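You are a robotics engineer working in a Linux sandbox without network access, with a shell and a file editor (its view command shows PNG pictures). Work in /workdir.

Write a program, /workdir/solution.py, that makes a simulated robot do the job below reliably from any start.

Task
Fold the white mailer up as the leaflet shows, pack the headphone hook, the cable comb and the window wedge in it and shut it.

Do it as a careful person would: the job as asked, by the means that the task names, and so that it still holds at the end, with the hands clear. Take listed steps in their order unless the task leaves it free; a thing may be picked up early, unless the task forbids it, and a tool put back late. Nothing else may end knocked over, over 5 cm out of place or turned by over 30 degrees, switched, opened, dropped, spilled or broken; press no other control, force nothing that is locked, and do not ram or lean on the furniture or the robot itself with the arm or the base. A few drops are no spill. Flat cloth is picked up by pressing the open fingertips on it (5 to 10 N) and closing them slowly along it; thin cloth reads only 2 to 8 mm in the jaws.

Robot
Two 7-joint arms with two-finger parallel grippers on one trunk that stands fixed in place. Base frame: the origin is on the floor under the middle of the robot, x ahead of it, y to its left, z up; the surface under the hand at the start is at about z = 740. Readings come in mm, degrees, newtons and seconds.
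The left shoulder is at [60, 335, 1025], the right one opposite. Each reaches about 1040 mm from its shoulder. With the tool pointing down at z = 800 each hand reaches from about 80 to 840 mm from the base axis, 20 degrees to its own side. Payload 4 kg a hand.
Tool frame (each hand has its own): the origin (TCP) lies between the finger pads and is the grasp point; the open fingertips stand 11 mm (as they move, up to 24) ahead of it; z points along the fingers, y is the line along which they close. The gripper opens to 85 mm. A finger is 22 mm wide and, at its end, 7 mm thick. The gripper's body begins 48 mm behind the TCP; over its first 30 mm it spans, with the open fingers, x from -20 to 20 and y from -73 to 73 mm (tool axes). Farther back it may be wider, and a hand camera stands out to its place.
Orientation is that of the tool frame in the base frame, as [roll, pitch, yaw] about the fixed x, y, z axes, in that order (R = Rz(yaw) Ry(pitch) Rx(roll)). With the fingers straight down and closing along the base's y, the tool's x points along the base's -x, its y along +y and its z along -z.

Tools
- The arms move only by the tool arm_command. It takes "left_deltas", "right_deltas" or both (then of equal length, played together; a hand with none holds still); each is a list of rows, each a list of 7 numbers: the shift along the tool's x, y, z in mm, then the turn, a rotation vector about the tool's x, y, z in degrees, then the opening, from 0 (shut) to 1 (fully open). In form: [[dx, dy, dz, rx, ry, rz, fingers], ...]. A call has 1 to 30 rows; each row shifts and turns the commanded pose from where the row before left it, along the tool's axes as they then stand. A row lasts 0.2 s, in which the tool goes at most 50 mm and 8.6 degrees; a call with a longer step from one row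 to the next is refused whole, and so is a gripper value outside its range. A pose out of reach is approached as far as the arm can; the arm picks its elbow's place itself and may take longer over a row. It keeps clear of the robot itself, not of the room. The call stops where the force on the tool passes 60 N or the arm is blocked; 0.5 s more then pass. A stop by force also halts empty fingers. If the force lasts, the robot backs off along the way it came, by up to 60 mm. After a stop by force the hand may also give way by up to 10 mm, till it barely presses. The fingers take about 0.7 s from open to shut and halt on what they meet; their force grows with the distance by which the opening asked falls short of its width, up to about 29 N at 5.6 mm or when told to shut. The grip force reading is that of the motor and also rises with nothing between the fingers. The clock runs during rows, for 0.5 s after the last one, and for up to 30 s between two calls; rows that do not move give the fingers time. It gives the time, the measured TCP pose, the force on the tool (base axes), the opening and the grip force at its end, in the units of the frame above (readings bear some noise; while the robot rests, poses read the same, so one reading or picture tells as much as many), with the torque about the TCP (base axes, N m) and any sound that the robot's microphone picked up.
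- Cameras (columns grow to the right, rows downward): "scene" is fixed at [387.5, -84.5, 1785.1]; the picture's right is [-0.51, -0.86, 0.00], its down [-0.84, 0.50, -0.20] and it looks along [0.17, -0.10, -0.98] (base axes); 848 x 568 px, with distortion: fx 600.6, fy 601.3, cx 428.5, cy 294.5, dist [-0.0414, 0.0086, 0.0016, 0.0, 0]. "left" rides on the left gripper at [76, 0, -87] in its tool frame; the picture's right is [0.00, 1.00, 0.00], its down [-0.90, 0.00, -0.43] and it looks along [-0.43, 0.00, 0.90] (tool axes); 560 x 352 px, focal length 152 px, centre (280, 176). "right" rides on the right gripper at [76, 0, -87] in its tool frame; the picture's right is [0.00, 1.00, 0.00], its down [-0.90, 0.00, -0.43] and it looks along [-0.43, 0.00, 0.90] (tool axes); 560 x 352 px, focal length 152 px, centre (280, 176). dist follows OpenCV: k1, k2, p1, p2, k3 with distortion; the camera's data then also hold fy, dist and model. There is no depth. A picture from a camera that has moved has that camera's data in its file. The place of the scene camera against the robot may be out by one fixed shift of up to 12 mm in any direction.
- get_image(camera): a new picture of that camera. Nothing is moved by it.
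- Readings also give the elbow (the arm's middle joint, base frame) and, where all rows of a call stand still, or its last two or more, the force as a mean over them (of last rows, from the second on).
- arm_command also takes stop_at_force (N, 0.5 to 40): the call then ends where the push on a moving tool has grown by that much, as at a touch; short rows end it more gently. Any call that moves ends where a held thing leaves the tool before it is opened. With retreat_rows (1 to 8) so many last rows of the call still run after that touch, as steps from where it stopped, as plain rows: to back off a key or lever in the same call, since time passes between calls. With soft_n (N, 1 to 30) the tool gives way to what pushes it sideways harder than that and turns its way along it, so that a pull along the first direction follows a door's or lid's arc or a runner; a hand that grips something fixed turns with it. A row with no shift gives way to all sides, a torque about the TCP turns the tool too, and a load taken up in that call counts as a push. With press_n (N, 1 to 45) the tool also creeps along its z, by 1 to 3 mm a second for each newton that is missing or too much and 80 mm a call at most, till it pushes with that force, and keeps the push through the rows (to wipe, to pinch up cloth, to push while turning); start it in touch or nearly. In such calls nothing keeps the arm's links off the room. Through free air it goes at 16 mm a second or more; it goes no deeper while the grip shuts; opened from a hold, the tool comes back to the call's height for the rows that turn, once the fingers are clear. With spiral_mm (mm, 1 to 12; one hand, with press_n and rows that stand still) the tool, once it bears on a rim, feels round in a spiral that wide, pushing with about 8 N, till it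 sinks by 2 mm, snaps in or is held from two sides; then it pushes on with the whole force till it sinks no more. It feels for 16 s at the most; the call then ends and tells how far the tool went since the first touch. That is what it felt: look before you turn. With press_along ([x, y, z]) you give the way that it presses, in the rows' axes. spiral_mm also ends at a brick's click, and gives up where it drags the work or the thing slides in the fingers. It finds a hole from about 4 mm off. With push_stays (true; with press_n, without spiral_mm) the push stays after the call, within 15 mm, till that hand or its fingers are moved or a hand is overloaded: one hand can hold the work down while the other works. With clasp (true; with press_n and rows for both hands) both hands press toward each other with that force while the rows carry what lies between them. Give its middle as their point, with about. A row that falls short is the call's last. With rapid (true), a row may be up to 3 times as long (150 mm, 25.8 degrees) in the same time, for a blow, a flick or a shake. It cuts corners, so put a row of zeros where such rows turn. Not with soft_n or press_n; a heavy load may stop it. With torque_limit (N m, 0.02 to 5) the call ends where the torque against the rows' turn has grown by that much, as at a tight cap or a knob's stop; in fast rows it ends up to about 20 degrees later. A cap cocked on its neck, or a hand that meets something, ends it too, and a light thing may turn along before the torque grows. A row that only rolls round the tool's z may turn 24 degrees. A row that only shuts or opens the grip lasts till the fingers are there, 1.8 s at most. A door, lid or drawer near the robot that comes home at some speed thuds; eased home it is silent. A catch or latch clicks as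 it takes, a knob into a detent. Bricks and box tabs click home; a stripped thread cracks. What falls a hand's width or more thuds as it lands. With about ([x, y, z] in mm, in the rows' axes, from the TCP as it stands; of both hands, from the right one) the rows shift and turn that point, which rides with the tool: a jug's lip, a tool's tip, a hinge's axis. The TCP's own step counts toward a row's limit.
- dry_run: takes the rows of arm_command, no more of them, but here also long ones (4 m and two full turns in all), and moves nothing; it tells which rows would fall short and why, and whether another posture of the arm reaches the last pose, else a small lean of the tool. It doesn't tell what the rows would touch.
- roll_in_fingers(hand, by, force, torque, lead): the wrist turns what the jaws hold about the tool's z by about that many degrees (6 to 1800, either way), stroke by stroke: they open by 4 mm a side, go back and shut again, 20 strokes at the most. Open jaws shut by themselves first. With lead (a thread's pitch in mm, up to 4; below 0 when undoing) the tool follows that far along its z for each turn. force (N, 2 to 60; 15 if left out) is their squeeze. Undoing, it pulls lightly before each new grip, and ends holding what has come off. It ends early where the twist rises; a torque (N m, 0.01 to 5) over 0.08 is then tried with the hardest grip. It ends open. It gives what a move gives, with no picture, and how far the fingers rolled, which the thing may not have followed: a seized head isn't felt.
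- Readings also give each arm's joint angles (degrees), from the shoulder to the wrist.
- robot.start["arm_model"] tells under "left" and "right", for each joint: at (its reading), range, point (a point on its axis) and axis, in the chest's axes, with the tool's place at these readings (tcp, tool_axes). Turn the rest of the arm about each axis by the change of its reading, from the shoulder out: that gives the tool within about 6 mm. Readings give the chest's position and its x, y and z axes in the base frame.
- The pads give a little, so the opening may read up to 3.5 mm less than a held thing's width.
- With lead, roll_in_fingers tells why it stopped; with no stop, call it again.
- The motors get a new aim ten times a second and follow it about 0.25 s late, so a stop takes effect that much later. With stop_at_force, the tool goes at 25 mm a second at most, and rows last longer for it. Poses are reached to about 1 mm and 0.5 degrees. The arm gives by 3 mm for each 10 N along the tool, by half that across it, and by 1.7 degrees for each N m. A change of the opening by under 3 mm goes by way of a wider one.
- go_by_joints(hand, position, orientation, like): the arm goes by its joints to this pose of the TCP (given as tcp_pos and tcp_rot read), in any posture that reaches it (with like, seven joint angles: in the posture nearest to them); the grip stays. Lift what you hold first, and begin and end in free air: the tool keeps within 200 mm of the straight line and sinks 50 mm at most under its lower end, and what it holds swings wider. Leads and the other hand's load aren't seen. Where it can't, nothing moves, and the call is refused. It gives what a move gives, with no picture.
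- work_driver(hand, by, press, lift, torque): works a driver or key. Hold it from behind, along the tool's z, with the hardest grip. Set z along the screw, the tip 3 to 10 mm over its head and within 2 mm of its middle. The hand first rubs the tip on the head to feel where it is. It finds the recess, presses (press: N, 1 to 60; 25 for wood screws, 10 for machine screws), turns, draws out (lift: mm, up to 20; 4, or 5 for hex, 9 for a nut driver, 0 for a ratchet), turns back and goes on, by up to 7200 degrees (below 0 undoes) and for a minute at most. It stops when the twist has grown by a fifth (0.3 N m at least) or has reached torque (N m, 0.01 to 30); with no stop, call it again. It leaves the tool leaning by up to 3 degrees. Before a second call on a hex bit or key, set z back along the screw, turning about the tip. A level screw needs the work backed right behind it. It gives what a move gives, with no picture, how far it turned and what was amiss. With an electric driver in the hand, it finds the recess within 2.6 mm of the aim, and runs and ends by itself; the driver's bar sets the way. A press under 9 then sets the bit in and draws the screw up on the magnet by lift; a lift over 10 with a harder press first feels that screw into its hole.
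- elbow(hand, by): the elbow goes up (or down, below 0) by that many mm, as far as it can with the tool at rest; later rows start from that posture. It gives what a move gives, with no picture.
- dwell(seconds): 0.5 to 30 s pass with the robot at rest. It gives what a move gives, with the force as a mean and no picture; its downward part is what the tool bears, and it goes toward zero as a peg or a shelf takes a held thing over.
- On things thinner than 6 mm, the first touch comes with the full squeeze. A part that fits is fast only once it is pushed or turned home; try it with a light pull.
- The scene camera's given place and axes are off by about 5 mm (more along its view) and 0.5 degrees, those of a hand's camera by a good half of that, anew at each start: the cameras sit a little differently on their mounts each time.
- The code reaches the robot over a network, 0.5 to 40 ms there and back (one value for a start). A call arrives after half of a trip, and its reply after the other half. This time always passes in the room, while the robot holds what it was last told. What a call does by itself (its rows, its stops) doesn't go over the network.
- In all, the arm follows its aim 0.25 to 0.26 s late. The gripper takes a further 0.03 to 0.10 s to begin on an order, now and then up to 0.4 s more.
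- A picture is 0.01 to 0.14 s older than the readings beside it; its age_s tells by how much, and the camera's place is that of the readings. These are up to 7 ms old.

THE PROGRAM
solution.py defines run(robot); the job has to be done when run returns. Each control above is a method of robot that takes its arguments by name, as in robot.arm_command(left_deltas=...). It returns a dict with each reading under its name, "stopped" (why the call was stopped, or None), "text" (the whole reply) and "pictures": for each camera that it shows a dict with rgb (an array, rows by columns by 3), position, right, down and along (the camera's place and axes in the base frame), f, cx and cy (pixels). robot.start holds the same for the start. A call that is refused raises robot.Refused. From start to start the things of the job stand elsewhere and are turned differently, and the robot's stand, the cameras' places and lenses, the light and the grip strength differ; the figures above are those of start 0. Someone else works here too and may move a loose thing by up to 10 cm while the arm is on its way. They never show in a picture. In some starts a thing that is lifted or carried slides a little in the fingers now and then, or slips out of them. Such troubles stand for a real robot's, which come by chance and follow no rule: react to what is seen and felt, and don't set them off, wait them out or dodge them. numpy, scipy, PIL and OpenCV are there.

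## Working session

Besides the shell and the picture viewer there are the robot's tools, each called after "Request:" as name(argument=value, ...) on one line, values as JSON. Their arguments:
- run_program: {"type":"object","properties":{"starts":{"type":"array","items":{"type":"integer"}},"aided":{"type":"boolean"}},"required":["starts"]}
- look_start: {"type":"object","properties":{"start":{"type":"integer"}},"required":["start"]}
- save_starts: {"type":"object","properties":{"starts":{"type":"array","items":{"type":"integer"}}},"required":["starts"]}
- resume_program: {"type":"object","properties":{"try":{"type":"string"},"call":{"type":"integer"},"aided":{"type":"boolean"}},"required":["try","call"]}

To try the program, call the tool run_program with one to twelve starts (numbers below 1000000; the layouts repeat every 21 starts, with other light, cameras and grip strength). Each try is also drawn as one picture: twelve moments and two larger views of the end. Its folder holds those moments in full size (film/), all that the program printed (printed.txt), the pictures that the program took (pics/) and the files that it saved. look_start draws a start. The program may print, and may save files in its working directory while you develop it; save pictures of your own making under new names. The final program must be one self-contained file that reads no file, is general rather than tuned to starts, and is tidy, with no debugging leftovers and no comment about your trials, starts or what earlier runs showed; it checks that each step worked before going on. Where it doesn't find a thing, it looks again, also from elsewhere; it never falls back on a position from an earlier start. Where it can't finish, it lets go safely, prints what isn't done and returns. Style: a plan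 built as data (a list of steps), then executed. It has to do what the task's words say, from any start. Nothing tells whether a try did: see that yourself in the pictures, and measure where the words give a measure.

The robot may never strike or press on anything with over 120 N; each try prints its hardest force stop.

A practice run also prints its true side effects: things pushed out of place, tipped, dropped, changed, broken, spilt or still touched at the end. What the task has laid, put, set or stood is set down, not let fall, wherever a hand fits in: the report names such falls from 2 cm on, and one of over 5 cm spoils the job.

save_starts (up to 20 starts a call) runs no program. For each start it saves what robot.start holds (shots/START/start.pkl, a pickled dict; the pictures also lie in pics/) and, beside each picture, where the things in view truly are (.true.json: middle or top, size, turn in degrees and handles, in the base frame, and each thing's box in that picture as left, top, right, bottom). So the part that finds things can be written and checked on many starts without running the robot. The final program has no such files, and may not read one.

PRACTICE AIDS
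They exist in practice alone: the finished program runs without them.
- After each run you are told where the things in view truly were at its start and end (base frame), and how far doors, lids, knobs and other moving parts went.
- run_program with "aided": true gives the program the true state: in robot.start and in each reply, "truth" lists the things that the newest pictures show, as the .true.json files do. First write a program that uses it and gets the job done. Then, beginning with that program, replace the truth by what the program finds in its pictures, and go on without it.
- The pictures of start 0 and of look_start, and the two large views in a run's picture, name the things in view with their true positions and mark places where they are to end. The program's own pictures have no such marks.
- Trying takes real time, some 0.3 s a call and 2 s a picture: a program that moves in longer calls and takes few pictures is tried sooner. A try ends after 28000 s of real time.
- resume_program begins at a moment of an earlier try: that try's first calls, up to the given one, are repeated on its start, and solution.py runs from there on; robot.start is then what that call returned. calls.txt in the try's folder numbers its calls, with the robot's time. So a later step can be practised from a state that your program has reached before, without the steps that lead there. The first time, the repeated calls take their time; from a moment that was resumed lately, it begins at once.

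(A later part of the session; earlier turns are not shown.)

```bash
cd /workdir; ls; wc -l src/*.py
```

```text
__pycache__
geo0.py
last.sh
lib1.py
main.py
mk.sh
old
pics
runs
shots
solution.py
src
start0
steps1.py
tmp
   50 src/coll.py
   56 src/dev.py
   62 src/fake.py
  109 src/geo.py
   33 src/kin.py
   13 src/m2.py
   19 src/main.py
  167 src/rig.py
  191 src/steps.py
   22 src/t1.py
  722 total
```

```bash
cd /workdir; cat src/geo.py src/rig.py
```

```text
import numpy as np
import cv2
from scipy.spatial.transform import Rotation as Rot

# ---------------------------------------------------------------- geometry
# The mailer's own frame: u to its right, v toward the lid, z up from the table.
U, V, Z = np.eye(3)
CARD = 3.0


def vec(*a):
    return np.array(a, float)


def sin(a):
    return np.sin(np.radians(a))


def cos(a):
    return np.cos(np.radians(a))


def unit(v):
    return np.asarray(v, float) / np.linalg.norm(v)


def rot(axis, degrees):
    return Rot.from_rotvec(unit(axis) * np.radians(degrees)).as_matrix()


def span(a, b, step):
    return np.linspace(a, b, max(2, int(np.ceil(abs(b - a) / step)) + 1))


def down(camera, lean_u=0.0, lean_v=0.0):
    """Tool axes: fingers down, camera toward `camera`, wrist leaning by so many degrees along u and v."""
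    x = unit(camera)
    axes = np.stack([x, np.cross(-Z, x), -Z], 1)
    return rot(-U, lean_v) @ rot(V, lean_u) @ axes


def both_halves(half):
    return half + [(-u, v) for u, v in half[::-1]]


def panel_table():
    """name: (parent, flat direction away from the crease, distance of the crease, flat outline)."""
    table = {
        'floor': (None, V, 0, both_halves([(93.2, -56.4), (93.2, 56.4)])),
        'front': ('floor', -V, 56.4, both_halves([(0, -109.4), (7, -112.4), (10, -119.4), (90, -119.4), (90, -56.4)])),
        'back': ('floor', V, 56.4, both_halves([(90, 56.4), (90, 119.4)])),
        'lid': ('back', V, 119.4, both_halves([(82, 119.4), (82, 228.7)])),
        'tuck': ('lid', V, 228.7, both_halves([(77.5, 228.7), (77.5, 263), (74.5, 274.5), (66, 283), (54.5, 286)])),
    }
    ear = [(90, 59), (138, 59), (142, 63), (142, 102), (118, 116.4), (90, 118.4)]
    wing = [(82, 122.5), (93, 125), (103, 130.5), (113, 138.5), (123, 150.5), (136, 169.5), (136, 203.5), (82, 222.5)]
    for side, s in (('R', 1), ('L', -1)):
        for name, parent, crease, outline in (
                ('front ear', 'front', 90, [(u, -v) for u, v in ear]),
                ('back ear', 'back', 90, ear),
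                ('outer', 'floor', 93.2, [(93.2, -58), (156.2, -58), (156.2, 58), (93.2, 58)]),
                ('top', 'outer ' + side, 156.2, [(156.2, -54), (163.1, -54), (163.1, 54), (156.2, 54)]),
                ('inner', 'top ' + side, 163.1, [(163.1, -54), (224.5, -51), (224.5, 51), (163.1, 54)]),
                ('wing', 'lid', 82, wing)):
            table[f'{name} {side}'] = (parent, s * U, crease, [(s * u, v) for u, v in outline])
    return {k: (p, out, d, np.array(o, float)) for k, (p, out, d, o) in table.items()}


PANELS = panel_table()


def placements(angles):
    """For each panel the rotation and shift that carry its flat points to where the angles put them."""
    placed = {'floor': (np.eye(3), np.zeros(3))}
    for name, (parent, out, crease, _) in PANELS.items():
        if parent:
            turn, pivot = rot(np.cross(out, Z), angles.get(name, 0.0)), out * crease + Z * CARD / 2
            R, t = placed[parent]
            placed[name] = (R @ turn, R @ (pivot - turn @ pivot) + t)
    return placed


def spot(angles, panel, u, v, z=0.0):
    """Where the point (u, v, z) of the flat blank is; z = 0 is the face that ends up outside."""
    R, t = placements(angles)[panel]
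    return R @ vec(u, v, z) + t


def tip_ahead(gap):
    """How far the fingertips stand ahead of the TCP at this opening (mm)."""
    return np.sqrt(57.5 ** 2 - (gap / 2 - 5.7) ** 2) - 33.0


def finger_points(gap):
    """Points on the fingers' outline, in tool axes, from the middle between the fingertips."""
    depth = np.arange(0, 57, 2.0)
    thick = np.interp(depth, [0, 2, 4, 19, 20, 47, 56], [3.5, 6, 6.5, 6.5, 14, 31, 36])
    wide = np.where(depth < 40, 11, 19.5)
    return np.array([(a * w, b * (gap / 2 + c * t), -d) for d, t, w in zip(depth, thick, wide)
                     for a in (-1, -0.5, 0, 0.5, 1) for b in (-1, 1) for c in (0, 0.5, 1)])


def against(angles, panel, u, v, axes):
    """Where the shut fingertips are when they bear on the panel's outer face near its flat point (u, v)."""
    R, t = placements(angles)[panel]
    points = finger_points(0) @ axes.T @ R + vec(u, v, 0)
    outline = PANELS[panel][3].astype(np.float32)
    over = [p[2] for p in points if cv2.pointPolygonTest(outline, (p[0], p[1]), False) >= 0]
    return R @ vec(u, v, -max(over)) + t


# ---------------------------------------------------------------- moving the hands
HANDS = ('left', 'right')
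WIDEST = 85.0
POSTURE = {'left': [-5, 25, -40, 82, 16, 80, 140], 'right': [-30, 33, -68, 87, 30, 82, 140]}


class GiveUp(Exception):
    """A step could not be done."""


def turn_between(a, b):
    return Rot.from_matrix(a.T @ b).as_rotvec()


class Arms:
    """Both hands. A pose is (TCP position, tool axes, gap) in the base frame."""

    def __init__(self, robot):
        self.robot, self.reply = robot, robot.start
        self.aim = {}
        for hand in HANDS:
            gap = self.gap(hand)
            self.aim[hand] = (*self.measured(hand), 0.0 if gap < 4 else min(gap, WIDEST))
        self.settled = dict.fromkeys(HANDS, 1)

    def measured(self, hand):
        return (vec(*self.reply[hand + '_tcp_pos']),
                Rot.from_euler('xyz', self.reply[hand + '_tcp_rot'], degrees=True).as_matrix())

    def gap(self, hand):
        return self.reply[hand + '_gripper_width']

    def force(self, hand):
        return vec(*self.reply[hand + '_contact_force'])

    def cut_into_rows(self, paths, step):
        """The same number of short steps for each hand, through its poses."""
        rows, at = {hand: [] for hand in paths}, dict(self.aim)
        for i in range(max(map(len, paths.values()))):
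            goal = {hand: path[min(i, len(path) - 1)] for hand, path in paths.items()}
            turns = {hand: turn_between(at[hand][1], goal[hand][1]) for hand in paths}
            count = max(1, *(int(np.ceil(max(np.linalg.norm(goal[hand][0] - at[hand][0]) / step,
                                             np.degrees(np.linalg.norm(turns[hand])) / 8.4))) for hand in paths))
            for hand in paths:
                (p, R, gap), (q, _, new_gap) = at[hand], goal[hand]
                rows[hand] += [(p + f * (q - p), R @ Rot.from_rotvec(f * turns[hand]).as_matrix(),
                                gap + f * (new_gap - gap)) for f in np.arange(1, count + 1) / count]
            at.update(goal)
        return rows

    def move(self, paths, step=40, free=False, **options):
        """Take hands through lists of poses. Returns whether a touch ended the move."""
        rows = self.cut_into_rows(paths, step)
        while any(rows.values()):
            deltas = {}
            for hand in rows:
                deltas[hand + '_deltas'] = []
                for q, Q, gap in rows[hand][:30]:
                    p, R, _ = self.aim[hand]
                    deltas[hand + '_deltas'].append(
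                        [*map(float, R.T @ (q - p)), *map(float, np.degrees(turn_between(R, Q))), gap / WIDEST])
                    self.aim[hand] = (q, Q, gap)
            self.reply = self.robot.arm_command(**deltas, **options)
            text, stopped = self.reply['text'], self.reply['stopped']
            short = 'out of reach' in text
            if stopped or short or 'press_n' in options:
                for hand in rows:
                    self.take_over(hand, pressing=not (stopped or short))
            if short:
                raise GiveUp('a pose is out of reach')
            done = 30
            if stopped:
                if 'left the tool' not in text:
                    if 'stop_at_force' in options:
                        return True
                    raise GiveUp('the hand met something: ' + str(stopped))
                done = int(re.search(r'row (\d+)', text).group(1))
                rest = {hand: rows[hand][min(done, len(rows[hand]) - 1):] for hand in rows}
                rows, done = self.cut_into_rows(rest, step), 0
            rows = {hand: rows[hand][done:] for hand in rows}
        if free:
            for hand in paths:
                self.trim(hand)
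        return False

    def take_over(self, hand, pressing):
        """The robot has moved its aim by itself: infer it from the pose and the force."""
        p, R = self.measured(hand)
        give = R @ ((R.T @ self.force(hand)) * vec(0.6, 0.6, 0.3)) if pressing else 0
        self.aim[hand] = (p - give, self.aim[hand][1] if pressing else R, self.aim[hand][2])
        self.settled[hand] = 0

    def trim(self, hand):
        """In free air the hand stands at its aim, give or take the servo's error."""
        self.settled[hand] += 1
        share = max(0.25, 1 / self.settled[hand])
        (p, R), (q, Q, gap) = self.measured(hand), self.aim[hand]
        self.aim[hand] = (q + share * (p - q), Q @ Rot.from_rotvec(share * turn_between(Q, R)).as_matrix(), gap)

    def untwist(self, hand):
        """Put the arm in its posture with the elbow out and the wrist free to turn inward."""
        if self.reply[hand + '_joint angles'][6] > 0:
            return
        self.reply = self.robot.go_by_joints(hand=hand, position=self.reply[hand + '_tcp_pos'],
                                             orientation=self.reply[hand + '_tcp_rot'], like=POSTURE[hand])
        self.take_over(hand, pressing=False)

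    def swing(self, hand, goal):
        """Poses up to the goal that turn about the vertical the way the wrist allows."""
        sense = 1 if hand == 'right' else -1

        def heading_and_lean(R):
            axis = np.cross(-Z, R[:, 2])
            lean = axis * np.arccos(np.clip(-R[2, 2], -1, 1)) / max(np.linalg.norm(axis), 1e-9)
            x = Rot.from_rotvec(-lean).apply(R[:, 0])
            return (sense * np.degrees(np.arctan2(x[1], -x[0])) + 70) % 360 - 70, lean

        (p, R, _), (q, Q, gap) = self.aim[hand], goal
        (a, lean_a), (b, lean_b) = heading_and_lean(R), heading_and_lean(Q)
        poses = []
        for f in np.linspace(0, 1, 7)[1:] if abs(b - a) > 100 else [1.0]:
            heading = sense * (a + f * (b - a))
            lean = Rot.from_rotvec(lean_a + f * (lean_b - lean_a)).as_matrix()
            poses.append((p + f * (q - p), lean @ down(vec(-cos(heading), sin(heading), 0)), gap))
        return poses


class Bench:
    """The hands, named by the side of the mailer that they work on (+1, -1) and moved in its frame."""

    def __init__(self, robot):
        self.robot, self.arms = robot, Arms(robot)
        self.origin, self.axes, self.angles = np.zeros(3), np.eye(3), {}
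        self.hands = {1: 'right', -1: 'left'}

    def pose(self, tip, axes, gap=0.0, at=(0, 0, 0)):
        """The pose that puts the fingertips' middle, or the point `at` from it in tool axes, at `tip`."""
        R = self.axes @ axes
        return self.origin + self.axes @ vec(*tip) - R @ (Z * tip_ahead(gap) + vec(*at)), R, gap

    def shifted(self, side, shift=(0, 0, 0), gap=None):
        p, R, old_gap = self.arms.aim[self.hands[side]]
        return p + self.axes @ vec(*shift), R, old_gap if gap is None else gap

    def tip(self, side, at=(0, 0, 0)):
        hand = self.hands[side]
        p, R = self.arms.measured(hand)
        return self.axes.T @ (p + R @ (Z * tip_ahead(self.arms.gap(hand)) + vec(*at)) - self.origin)

    def force(self, side):
        return self.axes.T @ self.arms.force(self.hands[side])

    def move(self, paths, **options):
        return self.arms.move({self.hands[side]: path for side, path in paths.items()}, **options)

    def travel(self, goals):
        self.move({side: self.arms.swing(self.hands[side], goal) for side, goal in goals.items()}, step=48, free=True)

    def push(self, side, path, newtons, direction, **options):
        """Follow a path while pushing along a direction with a steady force."""
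        along = self.arms.aim[self.hands[side]][1].T @ self.axes @ unit(direction)
        self.move({side: path}, press_n=newtons, press_along=list(map(float, along)), **options)

    def hold_down(self, side, newtons=25):
        self.push(side, [self.shifted(side)] * 6, newtons, -Z, push_stays=True)
```

```bash
cd /workdir; cat src/steps.py src/dev.py src/main.py src/m2.py mk.sh last.sh
```

```text
# ---------------------------------------------------------------- folding
def named(panel, side):
    return f"{panel} {'R' if side > 0 else 'L'}"


def nearer_side(b, u, v):
    """The hand whose shoulder is nearer to this point of the mailer."""
    return 1 if (b.origin + b.axes @ vec(u, v, 0))[1] < 0 else -1


def drag(b, middle, heading, pivot, radius):
    """Both hands press lightly on the card and take it one stroke toward a place and a heading of its u axis."""
    turn = np.clip((heading - np.degrees(np.arctan2(b.axes[1, 0], b.axes[0, 0])) + 180) % 360 - 180, -56, 56)
    start, goal = b.origin + b.axes @ pivot, vec(*middle[:2], b.origin[2])
    spoke = b.axes @ U if radius > 120 else rot(Z, -turn / 2) @ -V

    def pose(side, share, height):
        R = down(vec(-cos(30), side * sin(30), 0), 0, -side * 15)
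        tip = start + share * (goal - start) + rot(Z, share * turn) @ spoke * side * radius + Z * height
        return tip - R @ Z * tip_ahead(0), R, 0.0

    b.travel({side: pose(side, 0, 110) for side in b.hands})
    b.move({side: [pose(side, 0, 12)] for side in b.hands}, free=True)
    for side in b.hands:
        b.move({side: [b.shifted(side, -Z * 14)]}, step=3, stop_at_force=3)
    depth = {side: b.tip(side)[2] - 2.5 for side in b.hands}
    b.move({side: [pose(side, share, depth[side]) for share in np.linspace(0, 1, 9)] for side in b.hands}, step=12)
    b.move({side: [pose(side, 1, 25), pose(side, 1, 110)] for side in b.hands}, free=True)
    b.origin, b.axes = goal - rot(Z, turn) @ b.axes @ pivot, rot(Z, turn) @ b.axes
    b.look('dragged')


def turn_blank(b):
    pivot = vec(0, 45, 0)
    middle = b.origin + b.axes @ pivot - vec(45, 0, 0)
    while b.axes[1, 0] > -cos(33):
        drag(b, middle, -90, pivot, 95)


def square_up(b):
    middle = vec(max(b.origin[0], 535), np.clip(b.origin[1], -15, 15), 0)
    if np.linalg.norm((middle - b.origin)[:2]) > 15 or b.axes[1, 0] > -cos(5):
        drag(b, middle, -90, np.zeros(3), 190)


def feel_edge(b, side, edge, out, axes, touch):
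    """Bring the shut fingers' narrow side against a flat flap's edge, just over the table."""
    at = (11 * np.sign(axes[:, 0] @ -out), 0, 0)
    b.move({side: [b.pose(edge - out * 14 + Z * 11, axes, at=at)]}, free=True)
    if not b.move({side: [b.shifted(side, -Z * 14)]}, step=2.5, stop_at_force=3):
        raise GiveUp('no card under the fingers')
    low = b.tip(side, at)[2] - 2.8
    b.move({side: [b.shifted(side, Z * 3), b.shifted(side, out * 20 + Z * 3),
                   b.pose(edge + out * 6 + Z * low, axes, at=at)]}, step=12)
    if not b.move({side: [b.shifted(side, -out * 22)]}, step=3, stop_at_force=touch):
        raise GiveUp("the fingers missed the flap's edge")
    return at


def arc(b, side, out, radius, angles):
    """Poses that carry the fingers round a flat flap's crease, from where they are."""
    return [b.shifted(side, out * radius * (cos(a) - 1) + Z * radius * sin(a)) for a in angles]


def lift_front(b):
    s = b.pusher = -nearer_side(b, 0, -120)
    u, lifter, holder = s * 28, down(-V, 0, 2), down(s * U, -s * 28, 3)
    b.travel({-s: b.pose((-s * 60, 20, 110), holder), s: b.pose((s * 70, -115, 110), lifter)})
    b.move({-s: [b.pose((u, 0, 50), holder), b.pose((u, 0, 19), holder)],
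            s: [b.pose((u, -116, 40), lifter)]}, free=True)
    b.hold_down(-s)
    feel_edge(b, s, vec(u, -119.4, 0), -V, lifter, 7)
    b.push(s, [b.shifted(s)] * 3, 13, V)
    b.move({s: arc(b, s, -V, 63, span(5, 50, 5))})
    b.move({s: [b.shifted(s, (0, -22, -2)), b.shifted(s, (0, -48, -14))]}, free=True)
    b.move({-s: [b.shifted(-s, (0, 0, 24)), b.pose((u, 40, 22), holder)]}, free=True)
    b.look('front lifted')


def crease_front(b, over=139, hold=25):
    s = b.pusher
    u, wedge, holder, at = s * 28, down(-V, 0, -20), down(s * U, -s * 28, 3), (-11, 0, 0)

    def path(angles, slack=0):
        tips = [spot({'front': a}, 'front', u, -102.4) if a >= 70 else
                spot({'front': a}, 'front', u, -119.4) - 17 * vec(0, -sin(20), cos(20)) for a in angles]
        return [b.pose(np.maximum(tip - V * slack, (-999, -999, 10.5)), wedge, at=at) for tip in tips]

    b.move({-s: [b.pose((u, 40, 19), holder)], s: path([15], 14)}, free=True)
    b.hold_down(-s)
    b.move({s: path(span(20, over, 9))})
    b.robot.dwell(seconds=hold)
    b.look('front over', (b.hands[s],), place=False)
    b.move({s: path(span(over, 90, 12)) + path([80], 14)}, free=True)
    b.move({-s: [b.shifted(-s, (0, 0, 25)), b.shifted(-s, (-s * 58, -10, 80))],
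            s: [b.shifted(s, (0, -10, 25)), b.shifted(s, (s * 90, -10, 80))]}, free=True)
    b.look('front done')


def lift_back(b, up_to=112):
    s = b.pusher = nearer_side(b, 0, 246)
    lifter, holder = down(-s * U, -s * 2, -28), down(-V, -s * 10, -28)
    b.travel({-s: b.pose((-s * 60, 0, 100), holder), s: b.pose((s * 130, 60, 120), lifter)})
    b.move({-s: [b.pose((-s * 20, 5, 60), holder), b.pose((-s * 20, 5, 20), holder)],
            s: [b.pose((s * 80, 246, 45), lifter)]}, step=48, free=True)
    b.hold_down(-s, 28)
    at = feel_edge(b, s, vec(s * 77.5, 246, 0), s * U, lifter, 3.5)
    b.push(s, [b.shifted(s)] * 2, 5, -s * U)
    start = b.axes.T @ (b.arms.aim[b.hands[s]][0] - b.pose((0, 56.4, 1.5), lifter, at=at)[0])

    def path(angles):
        """The lid and the tuck give a little, so their edge runs ahead of the wall."""
        return [b.pose(vec(0, 56.4, 1.5) + rot(U, a) @ (start - V * min(a / 25, 1.5)),
                       down(-s * U, -s * 2, np.interp(a, [0, 25, 90], [-28, -28, 0])), at=at) for a in angles]

    b.move({s: path(span(3, 30, 3))})
    b.look('back 30', place=False)
    b.move({s: path(span(35, up_to + 8, 5))})
    b.look('back up', place=False)
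    b.move({s: path(span(up_to, 76, 9))})
    b.move({s: [b.shifted(s, (s * 25, 0, 0)), b.shifted(s, (s * 60, 0, 45))]}, free=True)
    b.move({-s: [b.shifted(-s, (0, 0, 25)), b.shifted(-s, (-s * 10, -25, 90))]}, free=True)
    b.look('back lifted')


def crease_back(b, over=139, hold=25):
    s = b.pusher
    holder, rest = down(s * U, -s * 40, 0), b.angles['back']

    def pose(a, slack=0):
        r, lean = np.interp(a, [108, 124, 136], [216, 165, 110]), np.interp(a, [60, 105, 124, 136], [-15, 10, 12, 3])
        axes = down(-s * U, s * 25, lean)
        bend = np.clip((a - rest) / 6, 0, 10) * (r - 63) / r / 0.72
        angles = {'back': a, 'lid': bend}
        return b.pose(against(angles, 'tuck' if r > 176 else 'lid', s * 20, 56.4 + r, axes) + V * slack, axes)

    first = pose(rest, 22)
    b.travel({-s: b.pose((-s * 180, -10, 120), holder, WIDEST), s: (first[0] + Z * 45, *first[1:])})
    b.move({-s: [b.pose((-s * 180, 0, 22), holder, WIDEST)], s: [first]}, free=True)
    b.hold_down(-s)
    b.move({s: [pose(a) for a in span(rest, over, 4)]})
    b.robot.dwell(seconds=hold)
    b.look('back over', place=False)
    b.move({s: [pose(a) for a in span(over, 80, 7)] + [pose(76, 10)]}, free=True)
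    b.move({-s: [b.shifted(-s, (0, 0, 25)), b.shifted(-s, (0, -20, 130))],
            s: [b.shifted(s, (s * 20, 0, 45)), b.shifted(s, (s * 190, -30, 45)),
                b.pose((s * 230, -30, 180), down(-s * U, s * 10, 0))]}, step=48, free=True)
    b.look('back done', ('left', 'right', 'scene'))


def hold_floor(b, side, other):
    """One hand goes down on the floor and presses it; the other goes to the given pose."""
    holder = down(-V, 0, -5)
    b.travel({side: b.pose((side * 40, -20, 110), holder), -side: other})
    b.move({side: [b.pose((side * 32, -5, 75), holder), b.pose((side * 32, -5, 13), holder)]}, free=True)
    b.hold_down(side)


def let_go(b, side):
    b.move({side: [b.shifted(side, (0, 0, 30)), b.shifted(side, (side * 8, -8, 100))]}, free=True)


EAR_SWEEPS = {'back ear': (56.4 + 20, [0, 60, 110, 150], [45, 45, 35, 30], [0, -3, -12, -20]),
              'front ear': (-56.4 - 22, [0, 60, 110, 150], [32, 32, 32, 28], [-15, -15, -10, 0])}


def ear_pose(b, side, ear, angle, shift=(0, 0, 0)):
    v, stations, lean_u, lean_v = EAR_SWEEPS[ear]
    camera = -V - side * U * np.interp(angle, [0, 90], [0.3, 0])
    axes = down(camera, side * np.interp(angle, stations, lean_u), np.interp(angle, stations, lean_v))
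    name = named(ear, side)
    tip = against({**b.angles, name: angle}, name, side * (90 + np.interp(angle, [0, 60], [42, 38])), v, axes)
    return b.pose(tip + vec(*shift), axes)


def fold_ears(b, side, over=160):
    hold_floor(b, -side, ear_pose(b, side, 'back ear', 0, (side * 45, -40, 130)))
    for ear, back in (('back ear', 1), ('front ear', -1)):
        first = min(0, b.angles.get(named(ear, side), 0))
        path = [ear_pose(b, side, ear, first, (side * 40, back * 16, 45)),
                ear_pose(b, side, ear, first, (side * 30, back * 16, 5)),
                ear_pose(b, side, ear, first, (0, back * 14, 0))]
        b.move({side: path}, free=True)
        b.move({side: [ear_pose(b, side, ear, a) for a in span(first, over, 12)]})
        b.robot.dwell(seconds=2)
        b.look(ear + ' over', place=False)
        b.move({side: [ear_pose(b, side, ear, a) for a in span(over, 80, 20)] + [ear_pose(b, side, ear, 80, (side * 45, 0, 35))]}, free=True)
        b.look(ear + ' done')
    b.move({side: [b.shifted(side, (side * 20, 0, 70))]}, free=True)


# ---------------------------------------------------------------- development hooks
import time, pickle, json, traceback
np.set_printoptions(precision=1, suppress=True, linewidth=200)
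TRUE = {'front wall': 'front', 'back wall': 'back', 'lid': 'lid', 'tuck flap': 'tuck'}
for _s in ('left', 'right'):
    for _a, _b in (('front ear', 'front ear'), ('back ear', 'back ear'), ('outer wall', 'outer'), ('wall top', 'top'), ('inner wall', 'inner'), ('lid wing', 'wing')):
        TRUE[f'{_s} {_a}'] = f'{_b} {_s[0].upper()}'
def short(n): return ''.join(w[0] for w in n.split()) if ' ' in n else n[0].upper()
def log(*a): open('log.txt', 'a').write(' '.join(map(str, a)) + '\n')
class Spy:
    def __init__(s, robot):
        s.r = robot; s.start = robot.start; s.n = 0; s.th = {}; s.fresh = set(); s.b = None; s.Refused = robot.Refused; s.see(robot.start); s.t0 = time.time()
    def see(s, r):
        t = r.get('truth')
        if t is None: return
        if isinstance(t, dict): t = t.get('things', t)
        for x in t: s.th[x['name']] = x; s.fresh.add(x['name'])
    def __getattr__(s, name):
        def call(**kw):
            r = getattr(s.r, name)(**kw)
            if name == 'dry_run': return r
            s.n += 1; s.see(r)
            if name != 'get_image' and s.b is not None and s.b.hands:
                import sys
                f = sys._getframe(1)
                while f.f_code.co_name in ('move', 'push', 'travel', '<dictcomp>', 'hold_down') and f.f_back: f = f.f_back
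                b = s.b; old = b.arms.reply; b.arms.reply = r
                o = f"{s.n} {f.f_code.co_name[:12]} t={r['time_s']:.0f}"
                for side, h in b.hands.items():
                    if h + '_deltas' in kw or name != 'arm_command':
                        o += f" |{'+' if side > 0 else '-'} {b.tip(side)} e{b.axes.T @ (b.arms.measured(h)[0] - b.arms.aim[h][0])} F{b.force(side)} g{b.arms.gap(h):.0f}"
                b.arms.reply = old
                extra = [l for l in r['text'].split('\n') if not l.startswith(('left_', 'right_', 'time_s', 'chest', 'left joints', 'right joints'))]
                log(' '.join(o.split()), *[e[:18] if e.startswith('stopped in row') and 'as much' in e else e for e in extra])
            return r
        return call
def true_look(b, label='', cams=('left', 'right'), place=True):
    s = b.robot; s.fresh = set(); pics = {}
    for c in cams: pics[c] = s.get_image(camera=c)['pictures'][c]
    m = s.th['white mailer']
    for k, v in TRUE.items():
        if 'white mailer ' + k in s.fresh: b.angles[v] = s.th['white mailer ' + k]['now']
    log(s.n, 'LOOK', label, ' '.join(f"{short(v)}={b.angles[v]:.0f}" for k, v in TRUE.items() if 'white mailer ' + k in s.fresh and abs(b.angles[v]) > 1.5), '|', m['centre'], m['yaw'], m['tilt'], '' if 'white mailer' in s.fresh else 'STALE', 'unseen:', ','.join(short(v) for k, v in TRUE.items() if 'white mailer ' + k not in s.fresh), f'({time.time() - s.t0:.0f}s)')
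    pickle.dump(dict(pics=pics, label=label, truth={k: s.th[k] for k in s.fresh}, angles=dict(b.angles), reply={k: v for k, v in b.arms.reply.items() if k.startswith(('left_', 'right_'))}), open(f'look{s.n:03d}.pkl', 'wb'))
    if place: true_place(b)
def true_place(b):
    m = b.robot.th['white mailer']; b.origin = vec(*m['centre'][:2], 739.8); b.axes = rot(Z, m['yaw'])
def true_bench(robot):
    spy = Spy(robot); b = Bench(spy); spy.b = b
    if 'white mailer' not in spy.th:
        for c in ('left', 'right', 'scene'): spy.get_image(camera=c)
    true_place(b)
    return b
Bench.look = true_look


def run(robot):
    b = true_bench(robot)
    try:
        hold = 25 if abs(b.origin[0] - 506) < 2 else 10
        for h in HANDS: b.arms.untwist(h)
        turn_blank(b)
        lift_front(b)
        crease_front(b, hold=hold)
        lift_back(b)
        crease_back(b, hold=hold)
        square_up(b)
        fold_ears(b, 1)
        let_go(b, -1)
        fold_ears(b, -1)
        b.look('end', ('left', 'right', 'scene'))
    except Exception:
        log(traceback.format_exc()[-700:])


def run(robot):
    b = true_bench(robot)
    try:
        b.arms.take_over('right', True); b.arms.take_over('left', True)
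        p0 = b.arms.aim['right']
        P = lambda a: (p0[0] + b.axes @ (-V * 63 * (cos(a) - 1) + Z * 63 * sin(a)), p0[1], 0)
        for A in ([5], [10], [15], [20], [25, 30], [35, 40, 45]):
            b.move({1: [P(a) for a in A]})
            r = b.robot.get_image(camera='right'); log('   a', A, 'F', b.robot.th['white mailer front wall']['now'], b.robot.th['white mailer']['centre'], 'holder', b.force(-1), b.tip(-1))
    except Exception:
        log(traceback.format_exc()[-700:])
#!/bin/bash
cd /workdir/src; (echo "import re"; cat geo.py rig.py steps.py dev.py ${1:-main.py}) > ../solution.py; python3 -m py_compile ../solution.py
#!/bin/bash
# last.sh [grep-pattern] [width]: logs of the newest batch
n=$(ls /workdir/runs | tail -1 | cut -c1-3)
for d in /workdir/runs/${n}_*; do echo "== $d"; grep -E "${1:-.}" $d/log.txt | cut -c1-${2:-190}; done
```

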